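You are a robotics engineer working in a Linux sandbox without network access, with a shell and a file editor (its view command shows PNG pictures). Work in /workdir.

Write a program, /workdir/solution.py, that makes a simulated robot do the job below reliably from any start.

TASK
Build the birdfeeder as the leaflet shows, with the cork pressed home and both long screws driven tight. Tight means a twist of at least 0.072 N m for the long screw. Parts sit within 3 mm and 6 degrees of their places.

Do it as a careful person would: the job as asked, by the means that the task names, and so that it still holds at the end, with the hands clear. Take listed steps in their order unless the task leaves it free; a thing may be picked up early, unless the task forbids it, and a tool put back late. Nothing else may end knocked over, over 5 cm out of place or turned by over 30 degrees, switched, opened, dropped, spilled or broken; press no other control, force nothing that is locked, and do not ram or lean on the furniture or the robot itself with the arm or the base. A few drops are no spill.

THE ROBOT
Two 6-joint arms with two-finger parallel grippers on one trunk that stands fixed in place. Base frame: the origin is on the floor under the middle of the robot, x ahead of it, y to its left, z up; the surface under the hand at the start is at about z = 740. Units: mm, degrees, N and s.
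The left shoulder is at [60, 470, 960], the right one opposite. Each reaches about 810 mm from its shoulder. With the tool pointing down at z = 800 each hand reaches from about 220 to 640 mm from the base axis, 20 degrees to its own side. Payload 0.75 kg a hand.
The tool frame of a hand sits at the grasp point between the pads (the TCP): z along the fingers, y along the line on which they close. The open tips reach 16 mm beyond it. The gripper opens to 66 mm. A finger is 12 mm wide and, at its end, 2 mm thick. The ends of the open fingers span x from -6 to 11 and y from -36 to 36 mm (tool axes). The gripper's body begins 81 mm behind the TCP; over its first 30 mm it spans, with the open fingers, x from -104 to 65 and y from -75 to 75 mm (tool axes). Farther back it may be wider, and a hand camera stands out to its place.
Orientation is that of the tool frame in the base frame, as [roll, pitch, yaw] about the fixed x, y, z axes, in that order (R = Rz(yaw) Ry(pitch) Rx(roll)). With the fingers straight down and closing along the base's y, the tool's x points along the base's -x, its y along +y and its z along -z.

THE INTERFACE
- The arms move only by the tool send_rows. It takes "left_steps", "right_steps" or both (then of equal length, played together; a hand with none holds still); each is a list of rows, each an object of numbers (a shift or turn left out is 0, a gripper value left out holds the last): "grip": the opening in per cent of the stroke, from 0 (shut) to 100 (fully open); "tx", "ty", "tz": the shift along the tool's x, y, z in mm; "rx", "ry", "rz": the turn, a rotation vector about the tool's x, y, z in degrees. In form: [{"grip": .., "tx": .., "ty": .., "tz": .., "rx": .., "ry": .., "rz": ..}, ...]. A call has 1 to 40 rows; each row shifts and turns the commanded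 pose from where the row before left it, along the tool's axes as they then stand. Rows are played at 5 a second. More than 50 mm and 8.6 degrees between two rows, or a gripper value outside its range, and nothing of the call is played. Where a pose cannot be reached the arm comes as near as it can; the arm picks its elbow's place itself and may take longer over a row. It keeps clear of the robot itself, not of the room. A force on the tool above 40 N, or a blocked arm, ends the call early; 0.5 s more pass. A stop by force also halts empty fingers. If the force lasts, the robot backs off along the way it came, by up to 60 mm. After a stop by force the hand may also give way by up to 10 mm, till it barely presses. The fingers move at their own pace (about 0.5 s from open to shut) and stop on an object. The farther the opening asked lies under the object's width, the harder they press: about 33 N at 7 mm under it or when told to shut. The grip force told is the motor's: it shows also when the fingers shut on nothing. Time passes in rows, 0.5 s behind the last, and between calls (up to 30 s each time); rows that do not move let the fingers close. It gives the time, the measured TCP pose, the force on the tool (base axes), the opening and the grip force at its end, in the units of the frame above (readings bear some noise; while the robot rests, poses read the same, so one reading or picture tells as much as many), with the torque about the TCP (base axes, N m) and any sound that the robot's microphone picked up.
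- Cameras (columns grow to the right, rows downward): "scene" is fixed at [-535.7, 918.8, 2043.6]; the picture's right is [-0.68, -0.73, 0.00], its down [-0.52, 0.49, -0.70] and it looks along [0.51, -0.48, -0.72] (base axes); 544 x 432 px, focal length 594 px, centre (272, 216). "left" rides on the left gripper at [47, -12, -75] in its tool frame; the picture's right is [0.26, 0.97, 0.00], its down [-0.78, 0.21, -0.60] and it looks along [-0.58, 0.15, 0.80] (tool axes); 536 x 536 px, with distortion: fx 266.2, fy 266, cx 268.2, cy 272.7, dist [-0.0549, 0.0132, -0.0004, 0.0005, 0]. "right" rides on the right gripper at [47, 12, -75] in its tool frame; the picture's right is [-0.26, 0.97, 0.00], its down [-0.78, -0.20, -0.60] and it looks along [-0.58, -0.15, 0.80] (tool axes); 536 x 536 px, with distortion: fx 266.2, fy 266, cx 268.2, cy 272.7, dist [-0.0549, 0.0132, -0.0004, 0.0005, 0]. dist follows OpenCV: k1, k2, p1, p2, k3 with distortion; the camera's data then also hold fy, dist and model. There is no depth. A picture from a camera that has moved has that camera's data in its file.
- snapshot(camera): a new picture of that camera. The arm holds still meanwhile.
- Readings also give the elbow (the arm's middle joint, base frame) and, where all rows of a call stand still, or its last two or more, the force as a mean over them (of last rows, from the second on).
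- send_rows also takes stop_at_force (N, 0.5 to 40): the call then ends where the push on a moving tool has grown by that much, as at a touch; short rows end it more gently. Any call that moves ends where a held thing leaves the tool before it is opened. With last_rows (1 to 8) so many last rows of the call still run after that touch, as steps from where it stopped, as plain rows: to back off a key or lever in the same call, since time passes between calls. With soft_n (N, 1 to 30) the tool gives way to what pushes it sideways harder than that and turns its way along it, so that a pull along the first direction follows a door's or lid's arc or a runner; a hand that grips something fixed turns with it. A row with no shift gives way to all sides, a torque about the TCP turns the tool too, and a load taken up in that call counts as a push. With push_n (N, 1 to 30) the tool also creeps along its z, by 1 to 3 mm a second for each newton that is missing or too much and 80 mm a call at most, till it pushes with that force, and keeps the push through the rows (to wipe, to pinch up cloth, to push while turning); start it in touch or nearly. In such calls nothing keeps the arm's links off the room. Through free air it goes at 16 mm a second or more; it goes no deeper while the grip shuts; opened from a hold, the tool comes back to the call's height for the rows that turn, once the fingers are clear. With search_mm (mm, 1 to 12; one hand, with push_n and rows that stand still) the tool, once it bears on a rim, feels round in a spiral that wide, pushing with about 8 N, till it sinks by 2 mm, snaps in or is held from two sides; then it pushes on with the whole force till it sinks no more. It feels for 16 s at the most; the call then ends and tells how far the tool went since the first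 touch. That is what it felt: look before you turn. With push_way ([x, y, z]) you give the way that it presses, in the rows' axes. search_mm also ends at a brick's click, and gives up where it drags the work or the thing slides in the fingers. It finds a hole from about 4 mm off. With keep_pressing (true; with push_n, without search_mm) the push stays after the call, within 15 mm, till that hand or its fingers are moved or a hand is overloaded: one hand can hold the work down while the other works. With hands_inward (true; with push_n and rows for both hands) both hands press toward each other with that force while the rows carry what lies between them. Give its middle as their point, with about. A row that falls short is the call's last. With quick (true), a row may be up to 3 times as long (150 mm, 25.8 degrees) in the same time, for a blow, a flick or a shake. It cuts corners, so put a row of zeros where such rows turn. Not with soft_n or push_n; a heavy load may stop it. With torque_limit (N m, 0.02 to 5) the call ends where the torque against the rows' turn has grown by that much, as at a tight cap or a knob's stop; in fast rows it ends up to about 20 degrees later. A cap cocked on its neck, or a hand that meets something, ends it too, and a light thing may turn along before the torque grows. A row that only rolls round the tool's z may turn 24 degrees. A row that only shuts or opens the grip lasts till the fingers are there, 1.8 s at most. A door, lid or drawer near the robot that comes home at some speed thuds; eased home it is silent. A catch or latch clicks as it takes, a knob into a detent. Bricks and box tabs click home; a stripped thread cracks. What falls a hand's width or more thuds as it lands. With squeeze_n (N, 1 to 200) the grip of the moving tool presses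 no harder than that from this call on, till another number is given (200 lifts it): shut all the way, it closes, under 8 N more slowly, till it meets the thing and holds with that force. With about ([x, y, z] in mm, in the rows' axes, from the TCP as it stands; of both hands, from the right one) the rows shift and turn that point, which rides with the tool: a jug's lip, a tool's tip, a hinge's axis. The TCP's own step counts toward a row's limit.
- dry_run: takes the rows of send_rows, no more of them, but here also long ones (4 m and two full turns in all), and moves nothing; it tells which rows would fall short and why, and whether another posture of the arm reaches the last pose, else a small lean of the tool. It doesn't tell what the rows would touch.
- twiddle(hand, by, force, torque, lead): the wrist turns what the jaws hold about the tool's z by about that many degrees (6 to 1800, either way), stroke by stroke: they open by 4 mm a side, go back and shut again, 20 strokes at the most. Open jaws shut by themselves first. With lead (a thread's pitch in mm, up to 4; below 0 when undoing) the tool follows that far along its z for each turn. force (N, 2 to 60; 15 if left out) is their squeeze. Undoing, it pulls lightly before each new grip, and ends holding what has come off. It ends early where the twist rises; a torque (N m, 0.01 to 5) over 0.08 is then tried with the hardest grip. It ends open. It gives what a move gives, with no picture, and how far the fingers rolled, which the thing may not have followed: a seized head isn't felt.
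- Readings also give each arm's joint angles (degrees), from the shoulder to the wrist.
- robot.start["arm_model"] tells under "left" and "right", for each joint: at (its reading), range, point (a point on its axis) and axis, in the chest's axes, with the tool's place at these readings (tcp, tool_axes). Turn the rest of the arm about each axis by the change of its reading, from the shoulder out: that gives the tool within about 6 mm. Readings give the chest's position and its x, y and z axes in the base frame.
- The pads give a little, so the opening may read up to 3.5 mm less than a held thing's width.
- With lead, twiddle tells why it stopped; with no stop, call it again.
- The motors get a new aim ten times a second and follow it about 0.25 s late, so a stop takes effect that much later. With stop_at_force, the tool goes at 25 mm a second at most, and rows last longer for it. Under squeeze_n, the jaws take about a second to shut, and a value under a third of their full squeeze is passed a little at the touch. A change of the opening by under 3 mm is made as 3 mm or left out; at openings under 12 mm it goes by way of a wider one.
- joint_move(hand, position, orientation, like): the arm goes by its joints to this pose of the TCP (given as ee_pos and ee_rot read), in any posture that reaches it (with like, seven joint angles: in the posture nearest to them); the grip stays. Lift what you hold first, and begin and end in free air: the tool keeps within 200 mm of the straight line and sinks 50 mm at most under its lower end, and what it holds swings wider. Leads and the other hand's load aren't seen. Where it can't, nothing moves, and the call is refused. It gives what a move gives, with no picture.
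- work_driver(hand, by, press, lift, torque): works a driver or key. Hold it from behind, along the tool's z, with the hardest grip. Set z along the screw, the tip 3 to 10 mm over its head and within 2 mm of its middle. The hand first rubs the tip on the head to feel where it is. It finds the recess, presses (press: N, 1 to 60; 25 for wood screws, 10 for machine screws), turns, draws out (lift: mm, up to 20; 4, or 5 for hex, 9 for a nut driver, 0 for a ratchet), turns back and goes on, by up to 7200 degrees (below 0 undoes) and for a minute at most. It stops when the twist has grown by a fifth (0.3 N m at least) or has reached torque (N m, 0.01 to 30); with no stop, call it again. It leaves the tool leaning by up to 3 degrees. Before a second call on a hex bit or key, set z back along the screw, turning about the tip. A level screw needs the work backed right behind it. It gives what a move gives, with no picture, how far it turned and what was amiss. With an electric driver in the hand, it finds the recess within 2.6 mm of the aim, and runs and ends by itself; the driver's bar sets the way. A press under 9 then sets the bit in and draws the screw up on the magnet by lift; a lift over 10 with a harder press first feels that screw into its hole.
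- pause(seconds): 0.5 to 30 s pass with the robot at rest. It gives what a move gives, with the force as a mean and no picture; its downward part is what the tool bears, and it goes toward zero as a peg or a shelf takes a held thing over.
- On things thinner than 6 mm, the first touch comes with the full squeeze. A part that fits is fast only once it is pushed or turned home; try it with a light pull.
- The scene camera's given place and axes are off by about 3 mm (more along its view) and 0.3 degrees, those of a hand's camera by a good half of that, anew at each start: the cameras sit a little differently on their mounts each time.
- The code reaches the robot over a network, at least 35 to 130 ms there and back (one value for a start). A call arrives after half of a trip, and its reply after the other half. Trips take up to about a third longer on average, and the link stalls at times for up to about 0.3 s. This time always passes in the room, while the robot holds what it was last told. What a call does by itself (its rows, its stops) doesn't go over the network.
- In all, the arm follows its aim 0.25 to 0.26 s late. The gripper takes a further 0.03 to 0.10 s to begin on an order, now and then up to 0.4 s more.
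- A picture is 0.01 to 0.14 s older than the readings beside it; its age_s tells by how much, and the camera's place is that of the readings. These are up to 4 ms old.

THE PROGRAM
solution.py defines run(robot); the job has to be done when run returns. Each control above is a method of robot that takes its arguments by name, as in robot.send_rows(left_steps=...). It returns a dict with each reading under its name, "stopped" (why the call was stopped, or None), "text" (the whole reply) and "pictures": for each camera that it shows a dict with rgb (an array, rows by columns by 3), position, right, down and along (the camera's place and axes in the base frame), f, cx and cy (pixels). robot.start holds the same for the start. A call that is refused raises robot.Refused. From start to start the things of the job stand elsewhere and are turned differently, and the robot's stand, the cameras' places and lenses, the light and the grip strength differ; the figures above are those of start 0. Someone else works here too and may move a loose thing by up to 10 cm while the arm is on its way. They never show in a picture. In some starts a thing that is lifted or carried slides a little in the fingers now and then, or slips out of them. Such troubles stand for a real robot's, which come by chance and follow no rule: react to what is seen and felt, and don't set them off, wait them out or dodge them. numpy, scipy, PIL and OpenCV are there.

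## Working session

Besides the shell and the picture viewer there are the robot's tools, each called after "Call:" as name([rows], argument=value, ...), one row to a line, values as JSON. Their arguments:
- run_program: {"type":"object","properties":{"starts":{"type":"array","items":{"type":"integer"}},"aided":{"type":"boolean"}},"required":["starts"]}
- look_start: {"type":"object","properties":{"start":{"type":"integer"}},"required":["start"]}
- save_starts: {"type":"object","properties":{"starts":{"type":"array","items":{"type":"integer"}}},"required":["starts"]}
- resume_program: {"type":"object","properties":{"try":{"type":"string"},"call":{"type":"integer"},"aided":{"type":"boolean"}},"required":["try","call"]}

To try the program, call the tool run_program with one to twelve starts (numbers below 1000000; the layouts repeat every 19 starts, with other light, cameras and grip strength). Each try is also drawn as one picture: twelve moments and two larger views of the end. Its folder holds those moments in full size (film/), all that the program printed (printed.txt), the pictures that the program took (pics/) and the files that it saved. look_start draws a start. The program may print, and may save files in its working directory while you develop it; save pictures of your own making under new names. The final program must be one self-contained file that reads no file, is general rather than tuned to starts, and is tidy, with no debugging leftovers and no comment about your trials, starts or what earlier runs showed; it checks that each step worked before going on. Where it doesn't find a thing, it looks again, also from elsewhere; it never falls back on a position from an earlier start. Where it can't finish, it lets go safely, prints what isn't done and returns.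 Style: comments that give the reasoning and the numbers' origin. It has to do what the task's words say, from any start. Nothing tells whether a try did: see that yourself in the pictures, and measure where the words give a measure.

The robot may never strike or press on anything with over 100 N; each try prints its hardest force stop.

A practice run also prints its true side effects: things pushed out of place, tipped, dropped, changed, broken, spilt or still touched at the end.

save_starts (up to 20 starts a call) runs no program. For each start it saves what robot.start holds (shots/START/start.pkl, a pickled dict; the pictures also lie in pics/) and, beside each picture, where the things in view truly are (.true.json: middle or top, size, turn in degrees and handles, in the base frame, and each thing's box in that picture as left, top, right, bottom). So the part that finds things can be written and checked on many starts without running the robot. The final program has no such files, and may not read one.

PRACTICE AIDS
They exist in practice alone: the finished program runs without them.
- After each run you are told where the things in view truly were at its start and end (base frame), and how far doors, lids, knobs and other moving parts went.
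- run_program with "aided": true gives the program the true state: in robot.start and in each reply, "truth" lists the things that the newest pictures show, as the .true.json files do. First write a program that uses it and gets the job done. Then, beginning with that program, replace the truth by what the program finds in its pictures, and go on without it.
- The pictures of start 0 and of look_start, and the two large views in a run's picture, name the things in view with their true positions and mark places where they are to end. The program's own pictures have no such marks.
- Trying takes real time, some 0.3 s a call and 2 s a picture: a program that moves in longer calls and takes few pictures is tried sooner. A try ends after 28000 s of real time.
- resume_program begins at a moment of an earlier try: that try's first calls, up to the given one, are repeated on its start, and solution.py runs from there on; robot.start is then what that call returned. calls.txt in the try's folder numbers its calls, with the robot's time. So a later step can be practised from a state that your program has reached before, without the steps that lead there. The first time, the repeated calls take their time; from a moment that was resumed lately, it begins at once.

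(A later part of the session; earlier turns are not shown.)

```bash
cd /workdir; wc -l src/*.py dev/*.py; cat src/l_moves.py
```

```text
   101 src/a_geom.py
   145 src/b_shape.py
   144 src/c_parts.py
   257 src/d_arm.py
   231 src/e_view.py
   161 src/f_hand.py
    84 src/g_space.py
   161 src/h_bench.py
   127 src/i_find.py
   223 src/j_survey.py
   281 src/k_plan.py
   379 src/l_moves.py
   409 src/m_job.py
     8 dev/build.py
    19 dev/c1.py
    21 dev/c2.py
    18 dev/c38.py
    26 dev/c39.py
    31 dev/cal.py
    22 dev/ck.py
   107 dev/eba.py
    19 dev/ed.py
    27 dev/ev.py
    16 dev/f1.py
    23 dev/f2.py
    13 dev/f3.py
    31 dev/f4.py
    20 dev/f5.py
    26 dev/fake.py
    46 dev/fd.py
    45 dev/fing.py
    31 dev/g1.py
    58 dev/harness.py
    18 dev/k0.py
    20 dev/k1.py
    19 dev/k2.py
    40 dev/k3.py
    62 dev/k4.py
    46 dev/k5.py
    18 dev/kin0.py
    14 dev/lag2.py
     7 dev/lag3.py
    28 dev/lag4.py
    39 dev/lagfit.py
    18 dev/lagv.py
    49 dev/lib.py
    19 dev/m0.py
    17 dev/m1.py
    67 dev/m2.py
     1 dev/models.py
    28 dev/ov.py
    34 dev/pba.py
    24 dev/peck.py
    15 dev/pics.py
    45 dev/plantest.py
     9 dev/plot.py
    31 dev/prof.py
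    23 dev/rect.py
     9 dev/replay.py
    10 dev/rp.py
    55 dev/rs.py
     1 dev/sol.py
    23 dev/sv.py
    26 dev/sz.py
    29 dev/t1.py
    23 dev/t2.py
     9 dev/t3.py
    21 dev/t4.py
    21 dev/t5.py
    10 dev/t6.py
     6 dev/t7.py
    10 dev/t8.py
    26 dev/tip.py
    15 dev/top.py
    29 dev/tr.py
    68 dev/view0.py
    48 dev/wrap.py
    15 dev/x_drive.py
    24 dev/xlib.py
  4479 total


# ----------------------------------------------------------------------------
# Setting a held part in.
# ----------------------------------------------------------------------------
def offset(T, wanted):
    """How a pose lies against the wanted one: the shift in the room's axes, and the turn in degrees."""
    return T[:3, 3] - wanted[:3, 3], to_twist(T @ inv(wanted))[3:] / DEG


def misfit(shape, T, wanted):
    """The largest shift of the shape's lowest corners, along each of the wanted pose's axes."""
    foot = shape.corners[shape.corners[:, 2] < shape.corners[:, 2].min() + 7]
    return np.abs(apply(inv(wanted) @ T, foot) - foot).max(0)


class Approach:
    """A held thing over its seat, which is given in the pose that frame() tells; the supports are the
    things that this pose rests on. Where it can, the other hand comes to watch from the side."""

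    def __init__(self, handling, hand, goal, frame, supports):
        self.handling, self.hand, self.thing, self.goal = handling, hand, hand.held, goal
        self.frame, self.supports = frame, supports
        bench, watcher = handling.bench, handling.bench.other(hand)
        hovers = (self.tool(self.over(goal.entry + share * HOVER)) for share in (1, 0.8, 0.6))
        hover, lowest = next((T for T in hovers if hand.joints_for(T, 1.0) is not None), None), self.tool(self.over(goal.short))
        postures = [None if T is None else hand.joints_for(T, 1.0)
                    for T in (hover, lowest, hand.standoff(lowest, hand.grasp.depth + 45))]
        bench.make_way(hand, postures)
        bench.travel(hand, postures[0])
        T = self.over(goal.entry + 3)
        nearest = min(supports[1:] or supports, key=lambda support: np.linalg.norm((support.pose() - T)[:3, 3]))
        points = watch_points(bench, watcher, self.thing, T, nearest, [q for q in postures if q is not None])
        self.eyes = [hand, watcher] if bench.visit(watcher, [q for _, q in points[:8]]) else [hand]
        if self.thing.kind is SCREW:
            self.eyes.reverse()  # its own hand's camera looks along the way that it swings
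        self.observe()

    def place(self, move=np.eye(4)):
        return self.frame() @ self.goal.seat @ move @ self.goal.likeness

    def over(self, height, aside=(0, 0)):
        return self.place(pose((*aside, height)))

    def tool(self, T):
        return T @ inv(self.thing.T)

    def height(self):
        return (self.thing.pose() - self.place())[2, 3]

    def miss(self, aside=(0, 0)):
        """How far the thing's tip, or the worse of its screw holes, is off its line."""
        points = [(s * GABLE_X * (self.thing.kind in (ROOF, HANGER)), 0, 0) for s in SIGNS]
        return np.linalg.norm((apply(self.thing.pose(), points) - apply(self.over(0, aside), points))[:, :2], axis=1).max()

    def observe(self):
        if self.thing.kind is SCREW:
            # A newton on its tip turns it between the pads.
            self.thing.belief.loosen(self.thing.block, self.hand.play_of(spread((0.3, 0.1, 0.3), (0.7, 4, 0.7))))
        seen = self.handling.look(self.eyes, *self.supports, self.thing)
        note('  off', tw(inv(self.place()) @ self.thing.pose()), 'sd', sds(self.thing.belief.doubt(self.supports[0], self.thing)))  # DEV
        if not seen:
            raise Trouble(f'the {self.thing.kind.name} does not show in the hand')

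    def go(self, height, aside=(0, 0), speed=SLOW, touch=True):
        self.hand.go(self.tool(self.over(height, aside)), speed, touch=touch)
        note('  go', height, tw(inv(self.over(height)) @ self.thing.pose()))  # DEV

    def align(self, height, tolerance, aside=(0, 0)):
        """Up to three moves through free air, each of which also improves the hand's trim."""
        for _ in range(3):
            if abs(self.height() - height) < 2.5 and self.miss(aside) < tolerance:
                return
            self.go(height, aside, touch=False)

    def touched(self):
        """After a touch the base may have slid a little."""
        if self.supports[0].kind is BASE:
            self.thing.belief.loosen(self.supports[0].block, lying(BASE, 1.2, 0.6) * (1, 1, 0, 0, 0, 1))
        self.observe()

    def rise(self, height, speed=SLOW):
        """Straight up from where it is, so that nothing is dragged along."""
        if self.height() < height - 2:
            self.hand.go(shifted(self.hand.pose(), (height - self.height()) * EZ), speed, touch=True)

    def lift_out(self):
        self.rise(self.goal.entry + 8, STEADY / 2)

    def splay(self):
        """The gables' outward lean in all, in degrees; a pane's end that has missed its groove makes 3.5 or more."""
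        return -sum(to_twist(inv(t.seat) @ t.T)[4] for t in self.supports if t.kind is GABLE) / DEG

    def stroke(self, sign):
        return [self.tool(self.place(move)) for move in stroke(self.thing.kind, sign)]

    def slide_in(self):
        """Either end may go first: the one that is easier on the arm, and the other after a failure."""
        hand, thing = self.hand, self.thing
        strains = {sign: max(strain(hand, T) for T in self.stroke(sign)) for sign in SIGNS}
        signs = sorted(SIGNS, key=strains.get)
        signs = [sign for sign in signs if strains[sign] < 10] or signs[:1]
        for attempt in range(4):
            sign = signs[attempt % len(signs)]
            hand.go(self.stroke(sign)[0], STEADY / 2)
            self.observe()
            self.handling.settle(hand, lambda: self.stroke(sign)[0], 1.8, 2)
            hand.trace(self.stroke(sign)[1:])
            self.touched()
            note('  splay', self.splay())  # DEV
            if misfit(thing.shape, thing.pose(), self.over(min(self.height(), 0)))[2] < STROKES[thing.kind][1] and self.splay() < 2:
                return
            self.lift_out()
        raise Trouble(f'the {thing.kind.name} does not go in')

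    def lay_on(self):
        """Nothing guides roof and hanger along the ridge, and sliding them would tilt the gables. They are
        set down and lifted again till their holes are within the screws' play, 1.5 mm, of their line."""
        self.go(5, touch=False)
        self.observe()
        for attempt in range(8):
            tolerance = 1.4 + 0.1 * attempt
            self.align(4, tolerance)
            self.go(-2)
            if self.miss() < tolerance:
                self.touched()
                if self.miss() < tolerance + 0.2 and self.height() < 2.5:
                    return
        raise Trouble(f'the {self.thing.kind.name} does not lie true')

    def poise(self, rim, tolerance, aside):
        """Brings the tip over a rim, higher than the arm scatters, and measures it there. aside() is its line."""
        self.rise(rim + 4.5)
        self.align(rim + 4.5, 2.5 * tolerance, aside())
        self.observe()
        self.align(rim + 4.5, tolerance, aside())

    def dips(self, rim, aside):
        """Lowers the tip only 6 mm past the rim, since pressed on it the arm springs aside; tells whether it went in."""
        self.go(rim - 6, aside)
        return self.height() < rim - 3.6

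    def peck(self, rim, tolerance=1.2):
        """Lowers a shaft into a hole. Where it stops, it is measured again, and later aimed a millimetre off, all round."""
        for attempt in range(9):
            aside = (attempt > 2) * np.array([math.cos(2.4 * attempt), math.sin(2.4 * attempt)])
            self.poise(rim, tolerance, lambda: aside)
            if self.dips(rim, aside):
                return
        raise Trouble(f'the {self.thing.kind.name} does not go in')

    def hole(self, kind):
        """How far the screw's hole in the roof or the hanger is off the seat."""
        part, = (support for support in self.supports if support.kind is kind)
        holes = apply(inv(self.frame() @ self.goal.seat) @ part.pose(), [(s * GABLE_X, 0, 0) for s in SIGNS])
        return min(holes[:, :2], key=np.linalg.norm)

    def thread(self):
        """Hanger and roof lie loose, and their holes a little apart. The tip is aimed between the two, but within
        the hanger's. If it then stands on the roof, it draws the hanger along to the roof's hole."""
        def between():
            apart = self.hole(ROOF) - self.hole(HANGER)
            return self.hole(HANGER) + apart / max(2, np.linalg.norm(apart) / 0.6)

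        rim = self.goal.entry
        for attempt in range(10):
            stray = 0.7 * (attempt > 3) * np.array([math.cos(2.4 * attempt), math.sin(2.4 * attempt)])
            self.poise(rim, 1.1, lambda: between() + stray)
            note('  holes', self.hole(HANGER), self.hole(ROOF))  # DEV
            if self.dips(rim, between() + stray):
                return
            if self.height() < rim - 0.8:
                self.go(self.height() + 0.3, self.hole(ROOF) + 0.5 * unit(self.hole(ROOF) - self.hole(HANGER)))
                if self.dips(rim, self.hole(ROOF)):
                    return
        raise Trouble('the screw does not go in')

    def sink(self):
        """The rest of the way down a groove or hole, in steps that keep a jam's force under 25 N."""
        for height in np.linspace(self.height(), self.goal.short, 2 + int((self.height() - self.goal.short) / 25))[1:]:
            self.go(height, speed=STEADY / 2)
            if self.height() > height + 6:
                raise Trouble(f'the {self.thing.kind.name} sticks')

    def lower(self):
        """If it fails, the thing is drawn straight out again, so that no later move drags the work along."""
        kind, entry = self.thing.kind, self.goal.entry
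        try:
            if self.supports[0].kind is not BASE:
                self.peck(entry)
                self.goal.likeness = np.eye(4)
            elif kind in STROKES:
                self.slide_in()
            elif kind is CORK:
                self.peck(entry, 2.0)
            elif kind is SCREW:
                self.thread()
                # Under hanger and roof comes the gable's rim, which stands true on the base.
                self.frame = self.supports[0].pose
                self.peck(GABLE_HEIGHT)
            else:
                self.lay_on()
            if entry > 10:
                self.sink()
        except Trouble:
            self.lift_out()
            raise


# ----------------------------------------------------------------------------
# Handling: taking a thing, carrying it and letting go, each step checked by eye.
# ----------------------------------------------------------------------------
class Handling:
    def __init__(self, robot):
        self.bench = Bench(robot)
        self.survey = Survey(self.bench)
        self.belief, self.base = self.bench.belief, None

    def upset(self, thing):
        """The covariance of what may have befallen a thing unnoticed: a slide in the fingers, a tilt in its
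        seat, a nudge on the table."""
        if thing.parent in self.bench.hands:
            return thing.parent.play_of(spread((3, 0.3, 3), (1.5, 5, 1.5)))
        if thing.kind is SCREW and thing.parent is self.base:
            return np.diag(np.square(spread((0.3, 0.3, 6), (0.4, 0.4, 0.1))))
        if thing.kind is SCREW:
            return None  # the block is fixed and holds it straight
        if thing.seat is None:
            return np.diag(np.square(lying(thing.kind, 6, 4) if thing.parent is None else spread(2.5, 2)))
        if thing.kind in (GABLE, ROOF, HANGER):
            return np.diag(np.square(spread(0.3, (0.3, 3, 0.3)) if thing.kind is GABLE else lying(thing.kind, 3, 2)))
        return None

    def look(self, eyes, *things):
        """A picture from each of these hands. What a thing rests in is measured before it; tells whether the
        last thing was seen."""
        views = [self.bench.snap(hand) for hand in eyes]
        order = [carrier for thing in things for carrier in reversed(thing.carriers()) if isinstance(carrier, Thing)]
        thing = things[-1]
        seen = {thing: self.bench.measure(views, thing, self.upset(thing)) for thing in dict.fromkeys(order)}[thing]
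        if seen and (thing.parent is None or thing.kind is PERCH and thing.seat is None) and self.bench.slide(views, thing):
            return self.bench.measure(views, thing, self.upset(thing))
        return seen

    def review(self, thing, anchor, *others):
        """Looks at a thing from where an empty hand sees it best against the anchor; tells whether it shows."""
        hands = [hand for hand in self.bench.hands if hand.held is None]
        points = {hand: watch_points(self.bench, hand, thing, thing.pose(), anchor)[:8] for hand in hands}
        for hand in sorted(hands, key=lambda hand: points[hand][0][0] if points[hand] else math.inf):
            if self.bench.visit(hand, [q for _, q in points[hand]]) and self.look([hand], anchor, *others, thing):
                return True
        return False

    def settle(self, hand, target, tolerance, tries=3):
        """Small moves till the fingers' ends are within the tolerance of where target() has them."""
        for _ in range(tries):
            error = apply(hand.pose(), TIP) - apply(target(), TIP)
            note('  settle', error)  # DEV
            if np.linalg.norm(error / tolerance) < 1:
                return
            hand.go(target(), SLOW)

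    def reach_for(self, hand, thing, grasp):
        """Brings the open fingers round the thing. False if it was not where the plan had it."""
        planned = thing.pose() @ grasp.T

        def target():
            return thing.pose() @ grasp.T

        def still_there():
            if not self.look([hand], thing):
                thing.lost = True
            shift, turned = offset(target(), planned)
            return not thing.lost and np.linalg.norm(shift) < 14 and np.linalg.norm(turned) < 9

        postures = [hand.joints_for(T) for T in (hand.standoff(planned, grasp.depth + LOOK), planned)]
        self.bench.make_way(hand, postures)
        self.bench.travel(hand, postures[0], OPENING)
        if not still_there():
            return False
        hand.go(hand.standoff(target(), grasp.depth), width=grasp.opening)
        if not still_there():
            return False
        self.settle(hand, lambda: hand.standoff(target(), grasp.depth), (3, 3, 5))
        hand.go(target(), STEADY / 2)
        self.settle(hand, target, (2.5, 2.5, 1.2 if thing.kind in (WEDGE, PERCH, CORK, HANGER) else 2.5))
        return True

    def close_on(self, hand, thing, grasp):
        """The pads centre the thing and turn its faces to theirs."""
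        width = hand.open_to(0)
        note('grip', thing.kind.name, width, tw(inv(grasp.T) @ inv(thing.pose()) @ hand.pose()))  # DEV
        if not grasp.holds(width):
            hand.open_to(grasp.opening)
            thing.lost = True
            raise Trouble(f'the grasp missed the {thing.kind.name}')
        contact = grasp.T @ pose(grasp.contact)
        if thing.parent and thing.parent.kind not in (BASE, ROOF):
            thing.home = thing.parent, thing.T
        thing.pass_to(hand, scatter_about(contact, spread((0.4, 3, 0.4), (3, 0.7, 4)) * (1 + 2 * grasp.rough)))
        squared, firm = adjoint(inv(contact)), spread((30, 0.2, 30), (2, 30, 0.4)) * (1 + 5 * grasp.rough)
        self.belief.learn(hand, thing, inv(grasp.T), squared.T @ np.diag(firm ** -2.0) @ squared)
        hand.held, hand.grasp, thing.seat = thing, grasp, None

    def take(self, hand, thing, grasp):
        if self.reach_for(hand, thing, grasp):
            self.close_on(hand, thing, grasp)
            hand.go(shifted(hand.pose(), thing.kind.lift * EZ), STEADY / 2, touch=True)
            if thing.kind is not SCREW:
                self.look([hand], thing)

    def let_go(self, hand, parent, deviations):
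        """The aim is first taken back to where the hand is, or it would spring forward as it opens."""
        thing, grasp = hand.held, hand.grasp
        hand.play([hand.aim_for(hand.q)])
        thing.pass_to(parent, deviations)
        hand.held = None
        hand.open_to(min(grasp.opening, grasp.size + 10))
        start = hand.pose()
        backs = [hand.standoff(start, grasp.depth + more) for more in (10, 25, 45)]
        hand.go(next((back for back in reversed(backs) if back is not None), None))
        hand.open_to(OPENING)

    def set_down(self, hand, goal):
        """Puts the held thing on the table."""
        thing = hand.held
        postures = [hand.joints_for(shifted(goal.T, height * EZ) @ inv(thing.T)) for height in (HOVER, 0)]
        self.bench.make_way(hand, postures)
        self.bench.travel(hand, postures[0])
        self.look([hand], thing)
        hand.go(shifted(goal.T, -1.5 * EZ) @ inv(thing.T), STEADY / 2, touch=True)
        self.let_go(hand, None, spread(1, 1))
        T = thing.pose()
        thing.put(None, flat(*T[:2, 3], TABLE, yaw_of(T)) @ thing.kind.rests[0], lying(thing.kind, 3, 3))
        thing.lost = not self.look([hand], thing)

    def put_back(self, hand):
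        """Stands the held thing in the rack or block that it came from. If it has turned between the pads, it may
        be out of reach upright; it then enters with some of that lean, which the hole takes out of it."""
        thing, (holder, T) = hand.held, hand.held.home
        entry, turned = 2 * holder.shape.half[2] - T[2, 3], to_twist(hand.grasp.T @ thing.T) * (0, 0, 0, 1, 1, 0)
        over = shifted(holder.pose() @ T, (entry + 0.6 * HOVER) * EZ)
        lean = next((from_twist(share * turned) for share in (0, 0.3, 0.6)
                     if hand.joints_for(over @ from_twist(share * turned) @ inv(thing.T), 1.5) is not None), from_twist(turned))
        Approach(self, hand, Goal(holder.pose() @ T, entry, T, lean), holder.pose, [holder]).lower()
        self.let_go(hand, holder, spread(0.6, 0.5))

    def anchors(self, kind):
        """The seated parts that a part of that kind rests on or passes through."""
        kinds = {PANE: [GABLE], ROOF: [GABLE], CORK: [ROOF], HANGER: [ROOF], SCREW: [ROOF, HANGER]}.get(kind, [])
        return [thing for thing in self.bench.things if thing.kind in kinds and thing.seat is not None]

    def feeder(self, kind):
        """The base's pose as it counts for that kind. Roof and hanger lie loose and a little off: the cork
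        goes with the roof, hanger and screws midway between all the holes that have to line up."""
        frames = [a.pose() @ inv(a.seat) for a in self.anchors(kind) if a.kind is not GABLE]
        frames += [self.base.pose()] * (kind is not CORK or not frames)
        ends = np.mean([apply(T, [(s * GABLE_X, 0, RIDGE) for s in SIGNS]) for T in frames], 0)
        return flat(*ends.mean(0)[:2], self.base.pose()[2, 3], heading(ends[1] - ends[0]))

    def seat(self, hand, goal):
        """Sets the held part in, lets go, and looks whether it sits. The cork stands proud till it is
        pressed, and a screw till it is driven."""
        thing, kind = hand.held, hand.held.kind
        approach = Approach(self, hand, goal, lambda: self.feeder(kind), [self.base] + self.anchors(kind))
        approach.lower()
        wanted = inv(self.base.pose()) @ approach.place()
        self.let_go(hand, approach.supports[-1] if kind is CORK else self.base, spread(0.6, 0.5))
        if kind is SCREW:
            thing.put(self.base, shifted(wanted, -EZ), spread((0.3, 0.3, 1.2), (0.4, 0.4, 0.1)))
        elif kind in STROKES:
            thing.put(self.base, wanted, spread((0.4, 0.4, 0.3), 0.3))
        seen = self.look(approach.eyes, *approach.supports, thing) or self.review(thing, approach.supports[-1], *approach.supports)
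        miss = misfit(thing.shape, thing.pose(), approach.place())
        note('seated?', thing.kind.name, miss, tw(inv(self.base.pose() @ goal.seat @ goal.likeness) @ thing.pose()))  # DEV
        if not seen:
            thing.lost = True
        elif (miss < {CORK: (3, 3, 11), SCREW: (3, 3, 18)}.get(kind, 2.5)).all() and (kind is not PANE or approach.splay() < 2.5):
            thing.seat = goal.seat @ goal.likeness
```

```bash
cd /workdir; cat src/m_job.py
```

```text
# ----------------------------------------------------------------------------
# The job.
# ----------------------------------------------------------------------------
# The base is where neither arm reaches all of it, so it is drawn near, with its ridge across the
# robot's front: there the left arm reaches both gables' seats and the right arm the roof's.
SITE = np.array([338.0, 30.0])
TIGHT = 0.072            # N m, as the task asks
WRIST_FRICTION = 0.12    # N m; with nothing to resist, the wrist's twist reads up to 0.08
FOOTPRINT = Shape([box(-110, 110, -107.3, 107.3, 0, 28, False)], step=8)


class Job(Handling):
    def __init__(self, robot):
        super().__init__(robot)
        self.fast = []        # the cork once it is home, and the screws once they are tight

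    def loose(self):
        return [t for t in self.bench.things if t.parent is None and t.kind in SEATS]

    def seats(self, kind, feeder=None):
        feeder = self.feeder(kind) if feeder is None else feeder
        taken = [t.seat for t in self.bench.of(kind) if t.seat is not None]
        free = [seat for seat in SEATS[kind] if all(np.linalg.norm((seat - other)[:3, 3]) > 10 for other in taken)]
        # A screw slides the last part of its way by itself: lower down, the fingers would meet the hanger.
        short = 58 if kind is SCREW else 0
        return [Goal(feeder @ seat @ likeness, kind.entry, seat, likeness, short) for seat in free for likeness in likenesses(kind)]

    def spots(self, thing, way=()):
        """Free places on the table, off the base's way, from which a hand can later take the thing to its seat."""
        kind, at = thing.kind, thing.pose()[:2, 3]
        if kind in (PANE, SCREW, DRIVER):
            return []  # they do not stand by themselves
        seats, onward = self.seats(kind, way[-1] if way else None), []
        for hand, grasp in itertools.product(self.bench.hands, grasps(kind, False)):
            cost = grasp.cost + min(strain(hand, shifted(seat.T @ grasp.T, (seat.entry + HOVER) * EZ)) for seat in seats)
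            if cost < 8 and not grasp.rough:
                onward.append((cost, hand, grasp))
        onward = sorted(onward, key=lambda option: option[0])[:40]
        solids = self.bench.solids([thing]) + [(FOOTPRINT, T) for T in way]
        grid = [np.array([x, y]) for x in range(265, 581, 35) for y in range(-440, 521, 40)]
        goals = []
        for xy, yaw in itertools.product(grid, range(0, kind.symmetry, 45)):
            T = flat(*xy, TABLE, yaw) @ kind.rests[0]
            if all(gap(thing.shape, T, *solid, 25) >= 25 for solid in solids):
                later = min((cost + strain(hand, T @ grasp.T) for cost, hand, grasp in onward), default=0)
                goals.append(Goal(T, 0, cost=later + np.linalg.norm(xy - at) / 200 + (max(310 - xy[0], 0) / 40) ** 2))
        goals.sort(key=lambda goal: goal.cost)
        return [Goal(goal.T @ likeness, 0, cost=goal.cost) for goal in goals[:120] for likeness in likenesses(kind)]

    def recover(self):
        """After trouble: notes what has left the fingers, and draws the hands back from what they touch."""
        for hand in self.bench.hands:
            thing = hand.held
            if thing and not hand.grasp.holds(hand.width):
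                thing.pass_to(None, spread(10, 10))
                thing.lost, hand.held = True, None
            if self.bench.space(hand, postures=[]).room(hand.q, hand.width, hand.load()) < 10:
                hand.go(shifted(hand.pose(), 30 * EZ) if hand.held else hand.standoff(hand.pose(), 40), touch=True)

    def persist(self, what, done, step, tries=8):
        """Repeats a step, which goes on from however things then stand, till done() holds."""
        for _ in range(tries):
            if done():
                return
            checkpoint(self, what)  # DEV
            try:
                for thing in self.bench.things:
                    if thing.lost:
                        self.survey.find_again(thing)
                if not done():
                    step()
            except Trouble as trouble:
                print(f'{what}: {trouble}')
                note('TROUBLE', what, trouble)  # DEV
                self.recover()
        if not done():
            raise Trouble(f'gave up on {what}')

    def move(self, thing, goals, limit=60.0):
        """Takes the thing, if it is not held yet, to one of the goals; False if no grasp serves for any."""
        chosen = plan(self.bench, thing, goals, limit) if goals else None
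        if chosen:
            hand, grasp, goal = chosen
            if hand.held is None:
                self.take(hand, thing, grasp)
            if hand.held is thing:
                (self.set_down if goal.seat is None else self.seat)(hand, goal)
        return bool(chosen)

    def fit(self, kind):
        """Seats one more part of the kind. One that only an awkward grasp takes there goes by way of the
        table, and so does one that has failed to go in twice; but a pane goes no more easily into its rack."""
        waiting = [t for t in self.bench.of(kind) if t.seat is None]
        thing = min(waiting, key=lambda t: -t.pose()[0, 3])
        limits, failures = iter([15]), itertools.count(1)

        def step():
            if thing.parent in self.bench.hands and kind is not PANE and next(failures) % 2 == 0:
                self.put_away(thing.parent)
            elif not (self.move(thing, self.seats(kind), next(limits, 60)) or self.move(thing, self.spots(thing))
                      or self.rake(thing) or self.move(thing, self.seats(kind))):
                raise Trouble('it is out of reach')

        self.persist(f'the {kind.name}', lambda: thing.seat is not None, step, 10)

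    def fit_all(self, kind):
        while any(thing.seat is None for thing in self.bench.of(kind)):
            self.fit(kind)

    def ways(self):
        """Ways for the base to a site, as (cost, poses, loose things in the way); the cheapest is returned."""
        start, loose = self.base.pose(), self.loose()
        fixed = self.bench.solids(loose + [self.base])
        margins = [min(6, gap(FOOTPRINT, start, *solid) - 1) for solid in fixed]
        nearest = wrap(-90 - yaw_of(start), 180)
        options = []
        for dx, dy, turned, bend, (begin, end) in itertools.product(
                (-10, 0, 10, 25), range(-50, 31, 10), [nearest] + [nearest - math.copysign(180, nearest)] * (abs(nearest) > 50),
                ((0, 0), (0, -40), (0, 40), (-50, 0)), ((0, 1), (0, 0.5), (0.5, 1))[:3 if abs(nearest) > 15 else 1]):
            cost = (dx / 12) ** 2 + (dy / 20) ** 2 + abs(turned) / 60 + np.abs(bend).sum() / 80 + 0.3 * (end - begin < 1)
            options.append((cost, SITE + (dx, dy), turned, np.array(bend), begin, end))
        best = (math.inf, None, None)
        for cost, site, turned, bend, begin, end in sorted(options, key=lambda option: option[0]):
            if cost >= best[0]:
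                break
            way = [flat(*start[:2, 3] + t * (site - start[:2, 3]) + 4 * t * (1 - t) * bend, TABLE,
                        yaw_of(start) + turned * np.clip((t - begin) / (end - begin), 0, 1)) for t in np.linspace(0, 1, 15)[1:]]
            onward = [shifted(way[-1], -by * EY) for by in (60, 120, 180)]
            if all(gap(FOOTPRINT, T, *solid, 6) >= margin for T in way[::-1] + onward for solid, margin in zip(fixed, margins)):
                # What would be left between the base and the robot's stand is in the way, too.
                blocking = [t for t in loose if any(gap(FOOTPRINT, T, t.shape, t.pose(), 12) < 12
                                                    for T in way + [shifted(way[-1], -30 * EX)])]
                cost += sum(1 if t.kind is WEDGE else 4 for t in blocking)
                if cost < best[0]:
                    best = (cost, way, blocking)
        if best[1] is None:
            raise Trouble('there is no free way for the base')
        note('way', best[0], best[1][-1][:2, 3], [t.kind.name for t in best[2]])  # DEV
        return best[1:]

    def drag(self, way):
        """Takes the base by a wall and slides it as far along the way as one grasp allows."""
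        options = []
        for hand in self.bench.hands:
            planner = Planner(self.bench, hand, self.base)
            for grasp in grasps(BASE, False):
                strains = [strain(hand, T @ grasp.T) for T in [self.base.pose()] + way]
                joints = [hand.joints_for(T @ grasp.T) for T in [self.base.pose()] + way]
                count = next((k for k, q in enumerate(joints) if q is None or k and np.abs(q - joints[k - 1]).max() > 40), len(joints)) - 1
                if count > 0:
                    # Pulled off its line of travel, the base twists in the fingers.
                    lever = np.cross(unit(way[-1][:3, 3] - self.base.pose()[:3, 3]), self.base.pose()[:3, :3] @ grasp.T[:3, 3])[2]
                    cost = grasp.cost + max(strains[:count + 1]) + (lever / 50) ** 2 + (len(way) - count) + 8 * (count < len(way))
                    options.append((cost, planner, grasp, count))
        best, least = None, math.inf
        for cost, planner, grasp, count in sorted(options, key=lambda option: option[0]):
            if cost < least:
                last = way[count - 1] @ grasp.T
                cost += planner.taking(grasp) + planner.crowding(
                    planner.after, [(T @ grasp.T, grasp.opening, ()) for T in way[count - 1::-3]]
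                    + [(planner.hand.standoff(last, grasp.depth + 10), grasp.opening, ())])
            if cost < least:
                best, least = (planner.hand, grasp, count), cost
        if best is None:
            raise Trouble('the base is out of reach')
        hand, grasp, count = best
        note('drag', hand.name, least, grasp.T[:3, 3], count)  # DEV
        self.bench.make_way(hand, [hand.joints_for(T @ grasp.T) for T in way[count - 1::-3]])
        if self.reach_for(hand, self.base, grasp):
            self.close_on(hand, self.base, grasp)
            hand.held = None
            try:
                path = [hand.joints_for(T @ inv(self.base.T), 1.0) for T in way[:count]]
                hand.follow([q for q in path if q is not None], STEADY, touch=True)
            finally:
                hand.held = self.base
                self.let_go(hand, None, spread(1, 1))
                T = self.base.pose()
                self.base.put(None, flat(*T[:2, 3], TABLE, yaw_of(T)), lying(BASE, 4, 3))
            self.base.lost = not self.look([hand], self.base)
            note('dragged', self.base.T[:3, 3], yaw_of(self.base.T))  # DEV

    def base_near(self):
        T = self.base.pose()
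        dx, dy = T[:2, 3] - SITE
        return not self.base.lost and -18 < dx < 32 and -58 < dy < 38 and abs(wrap(yaw_of(T) + 90, 180)) < 7

    def bring_base(self):
        def step():
            way, blocking = self.ways()
            blocking = [hand.held for hand in self.bench.hands if hand.held] + sorted(blocking, key=lambda t: t.kind is not WEDGE)
            if not blocking:
                self.drag(way)
            elif not (blocking[0].kind is WEDGE and self.move(blocking[0], self.seats(WEDGE), 9)):
                if not self.move(blocking[0], self.spots(blocking[0], way), 25):
                    if not (self.rake(blocking[0]) or self.move(blocking[0], self.spots(blocking[0], way))):
                        raise Trouble(f'the {blocking[0].kind.name} is in the way and out of reach')

        self.persist('the base', self.base_near, step, 14)

    def touch(self, thing, touches, shove=np.zeros(3)):
        """Brings the fingers' ends to the best of some poses at the thing, from which they can also go on
        by the shove. Returns that hand and pose, or None if the thing was not where it was thought."""
        options = [(touch.cost + max(strain(hand, shifted(thing.pose() @ touch.T, by)) for by in (shove, 20 * EZ)), hand, touch)
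                   for hand in self.bench.hands if hand.held is None for touch in touches]
        planners, best, least = {hand: Planner(self.bench, hand, thing) for hand in self.bench.hands}, None, 60.0
        for cost, hand, touch in sorted(options, key=lambda option: option[0]):
            if cost < least:
                poses = [shifted(thing.pose() @ touch.T, share * shove) for share in (0.33, 0.67, 1)]
                cost += planners[hand].taking(touch) + planners[hand].crowding(planners[hand].after, [(T, touch.opening, ()) for T in poses])
            if cost < least:
                best, least = (hand, touch), cost
        if best is None:
            raise Trouble(f'the {thing.kind.name} is out of reach')
        note('touch', best[0].name, least, tw(inv(DOWN_T) @ best[1].T)[3:])  # DEV
        self.bench.make_way(best[0], [best[0].joints_for(shifted(thing.pose() @ best[1].T, shove))])
        return best if self.reach_for(best[0], thing, best[1]) else None

    def push(self, thing, touches, way, distance, slack):
        """Pushes a thing over the table by the distance; the fingers start `slack` mm short of it."""
        hand, touch = self.touch(thing, touches, (distance + slack) * way) or (None, None)
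        if hand:
            start = thing.pose()
            try:
                hand.go(shifted(start @ touch.T, (distance + slack) * way), STEADY / 2, touch=True)
            finally:
                gone = max((hand.pose() - start @ touch.T)[:3, 3] @ way - slack, 0)
                thing.put(None, shifted(start, gone * way), lying(thing.kind, 4, 3))
            hand.go(hand.standoff(hand.pose(), 75))
            thing.lost = not self.look([hand], thing)
            note('pushed', thing.T[:3, 3], yaw_of(thing.T))  # DEV

    def rake(self, thing):
        """Close to the stand no hand fits round the wedge. The shut fingers, leaning away from the stand by
        their own taper, reach its near slope and draw it out as far as there is room. False if that is no help."""
        if thing.kind is not WEDGE or thing.parent is not None or thing.pose()[0, 3] > 240:
            return False
        near, solids = -math.copysign(1, thing.pose()[0, 1]), self.bench.solids([thing])
        way = -near * thing.pose()[:3, 1]
        room = next((by for by in range(0, 55, 3) if any(gap(thing.shape, shifted(thing.pose(), by * way), *solid, 1) < 1
                                                         for solid in solids)), 55) - 4
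        touches = [Grasp((0, near * (y + 5.5), 31.8 - 0.955 * y), 90 + 90 * s, pitch, -s * near * roll, 0, 0, 45,
                         cost=(12 - y) / 2, round_=True)
                   for y in (5, 7, 9, 12) for s in SIGNS for pitch in range(-30, 31, 10) for roll in (16, 20, 24)]
        if room > 10:
            self.push(thing, touches, way, room, 4)
        return room > 10

    def press(self, hand, force):
        """Presses straight down; tells whether something snapped. The robot's own pressing ends at 30 N. For
        more, the hand is sent 60 mm down, which the force stop cuts short at some 50 N."""
        way = hand.firm_way()
        if force <= 30:
            reply = hand.send([{}] * 12, push_n=force, push_way=way.tolist())
        else:
            reply = hand.send([dict(zip(('tx', 'ty', 'tz'), (force / 8 * way).tolist()))] * 8)
        note('press', force, reply['stopped'], reply[hand.name + '_force'])  # DEV
        hand.withdraw(-35 * way)
        return 'snap' in (reply.get('heard') or '')

    def press_cork(self):
        """The cork snaps as it goes home, and the loose roof may slide under the push."""
        (cork,), (roof,) = self.bench.of(CORK), self.bench.of(ROOF)
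        touches = [Grasp((0, 0, 26 + 5 * abs(math.sin(pitch * DEG))), yaw, pitch, 0, 14, 14, 12, cost=(pitch / 12) ** 2)
                   for yaw in range(0, 360, 30) for pitch in range(-30, 31, 10)]
        forces = iter((30, 50, 60, 70, 70, 70))

        def step():
            self.fit_all(ROOF)
            hand, touch = self.touch(cork, touches) or (None, None)
            if hand:
                force = next(forces)
                snapped = self.press(hand, force)
                hand.go(hand.standoff(hand.pose(), 30), width=OPENING)
                self.belief.loosen(roof.block, lying(ROOF, 2, 1))
                self.belief.loosen(cork.block, spread((0.5, 0.5, 2), (2, 2, 0.1)))
                self.review(roof, self.base, cork)
                # Home, the cap's underside lies on the ridge; vision then has it within a millimetre.
                proud = (cork.T - inv(roof.seat) @ cork.seat)[2, 3]
                note('pressed', snapped, proud, tw(inv(roof.seat) @ roof.T))  # DEV
                if snapped or force > 50 and proud < 1:
                    self.fast.append(cork)
                if misfit(roof.shape, roof.T, roof.seat).max() > 1.8:
                    roof.seat = None

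        self.persist('pressing the cork', lambda: cork in self.fast, step, 5)
        self.fit_all(ROOF)

    def heads(self, screw, shove=np.zeros(3)):
        """The driver's poses on the screw's head."""
        head = flat(*apply(screw.pose(), (0, 0, SCREW_LENGTH)) + shove)
        return [Goal(head @ flat(0, 0, 0, yaw), 0, np.eye(4), flat(0, 0, 0, yaw), kept=True) for yaw in range(0, 360, 30)]

    def short_of_reach(self, limit):
        """How far the feeder has to go to the right for the right arm to stand the driver on both screws
        within that limit of strain."""
        hand, grasp = self.bench.right, grasps(DRIVER, False)[0]
        for by in range(0, 300, 5):
            hovers = [[shifted(goal.T @ grasp.T, HOVER * EZ) for goal in self.heads(screw, -by * EY)] for screw in self.bench.of(SCREW)]
            if all(min(strain(hand, T) for T in poses) < limit for poses in hovers):
                return by
        raise Trouble('the driver cannot reach the screws')

    def push_feeder(self):
        """Both open fingers push low on the end wall, which keeps the feeder straight."""
        def step():
            end = math.copysign(1, self.base.pose()[1, 0])
            touches = [Grasp((end * 119, 0, 14), 90 + 90 * end * s, s * pitch, 0, OPENING, OPENING, 20, cost=-2)
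                       for s in SIGNS for pitch in (35, 45, 55)]
            self.push(self.base, touches, -end * self.base.pose()[:3, 0], self.short_of_reach(0.2), 7)

        self.persist('pushing the feeder', lambda: not self.base.lost and self.short_of_reach(0.9) == 0, step, 4)

    def run_driver(self, approach):
        """The driver runs while its bit is pressed on, at some 250 degrees a second, till its clutch slips.
        The wrist then bears the screw's twist; tells whether that is enough."""
        hand = approach.hand
        way = hand.firm_way(hand.held.T[:3, 3])
        try:
            for _ in range(10):
                reply = hand.send([{}] * 10, push_n=8, push_way=way.tolist())
                note('drive', reply['stopped'], reply[hand.name + '_wrist_torque'], reply[hand.name + '_force'], tw(inv(approach.place()) @ hand.held.pose()))  # DEV
                if reply['stopped'] or approach.miss() > 6:
                    return False
                if reply[hand.name + '_wrist_torque'][2] > TIGHT + WRIST_FRICTION and approach.height() < -4:
                    return True
            return False
        finally:
            hand.withdraw(-35 * way)

    def drive(self, screw):
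        (driver,), (roof,), (hanger,) = (self.bench.of(kind) for kind in (DRIVER, ROOF, HANGER))

        def head():
            return flat(*apply(screw.pose(), (0, 0, SCREW_LENGTH)))

        def step():
            chosen = plan(self.bench, driver, self.heads(screw), 60)
            if chosen is None:
                raise Trouble('the driver cannot reach')
            hand, grasp, goal = chosen
            if hand.held is None:
                self.take(hand, driver, grasp)
            if hand.held is driver:
                approach = Approach(self, hand, goal, head, [self.base, roof, hanger, screw])
                approach.align(5, 1.2)
                approach.observe()
                approach.align(4, 1.0)
                approach.go(-3)
                if self.run_driver(approach):
                    self.fast.append(screw)
                else:
                    self.belief.loosen(screw.block, spread((0.5, 0.5, 2), (0.1, 0.1, 0.1)))

        self.persist('driving a screw', lambda: screw in self.fast, step, 5)

    def put_away(self, hand):
        """What the hand holds goes back where it came from, or onto a free place of the table."""
        thing = hand.held
        if thing:
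            step = functools.partial(self.put_back, hand) if thing.home else lambda: self.move(thing, self.spots(thing))
            self.persist(f'putting the {thing.kind.name} away', lambda: hand.held is None, step, 4)

    def drive_screws(self):
        self.push_feeder()
        for screw in self.bench.of(SCREW):
            self.belief.loosen(screw.block, spread((0.1, 0.1, 0.5), (0.3, 0.3, 0.1)))
            self.review(screw, *self.bench.of(HANGER), *self.bench.of(ROOF))
            note('head', tw(inv(screw.seat) @ screw.T), sds(self.belief.doubt(self.base, screw)))  # DEV
        for screw in sorted(self.bench.of(SCREW), key=lambda screw: screw.pose()[1, 3]):
            self.drive(screw)
        self.put_away(self.bench.right)

    def take_stock(self):
        self.survey.take_stock()
        self.base = self.survey.base

    def clear_hands(self):
        for hand in self.bench.hands:
            try:
                self.put_away(hand)
                self.bench.park(hand)
            except Trouble as trouble:
                print(f'Not clear: {trouble}')

    def run(self):
        steps = [('finding the kit', self.take_stock), ('placing the base', self.bring_base)]
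        for kind in SEATS:
            steps.append((f'fitting the {kind.name}', functools.partial(self.fit_all, kind)))
            if kind is CORK:
                steps.append(('pressing the cork', self.press_cork))
        steps.append(('driving the screws', self.drive_screws))
        steps = steps[getattr(self, 'stage', 0):]  # DEV
        try:
            while steps:
                steps[0][1]()
                steps.pop(0)
                self.stage = getattr(self, 'stage', 0) + 1  # DEV
        except Trouble as trouble:
            print(f'Stopped: {trouble}. Not done: ' + ', '.join(name for name, _ in steps) + '.')
        self.clear_hands()
        if not steps:
            print('The birdfeeder is built.')


def run(robot):
    Job(robot).run()
```

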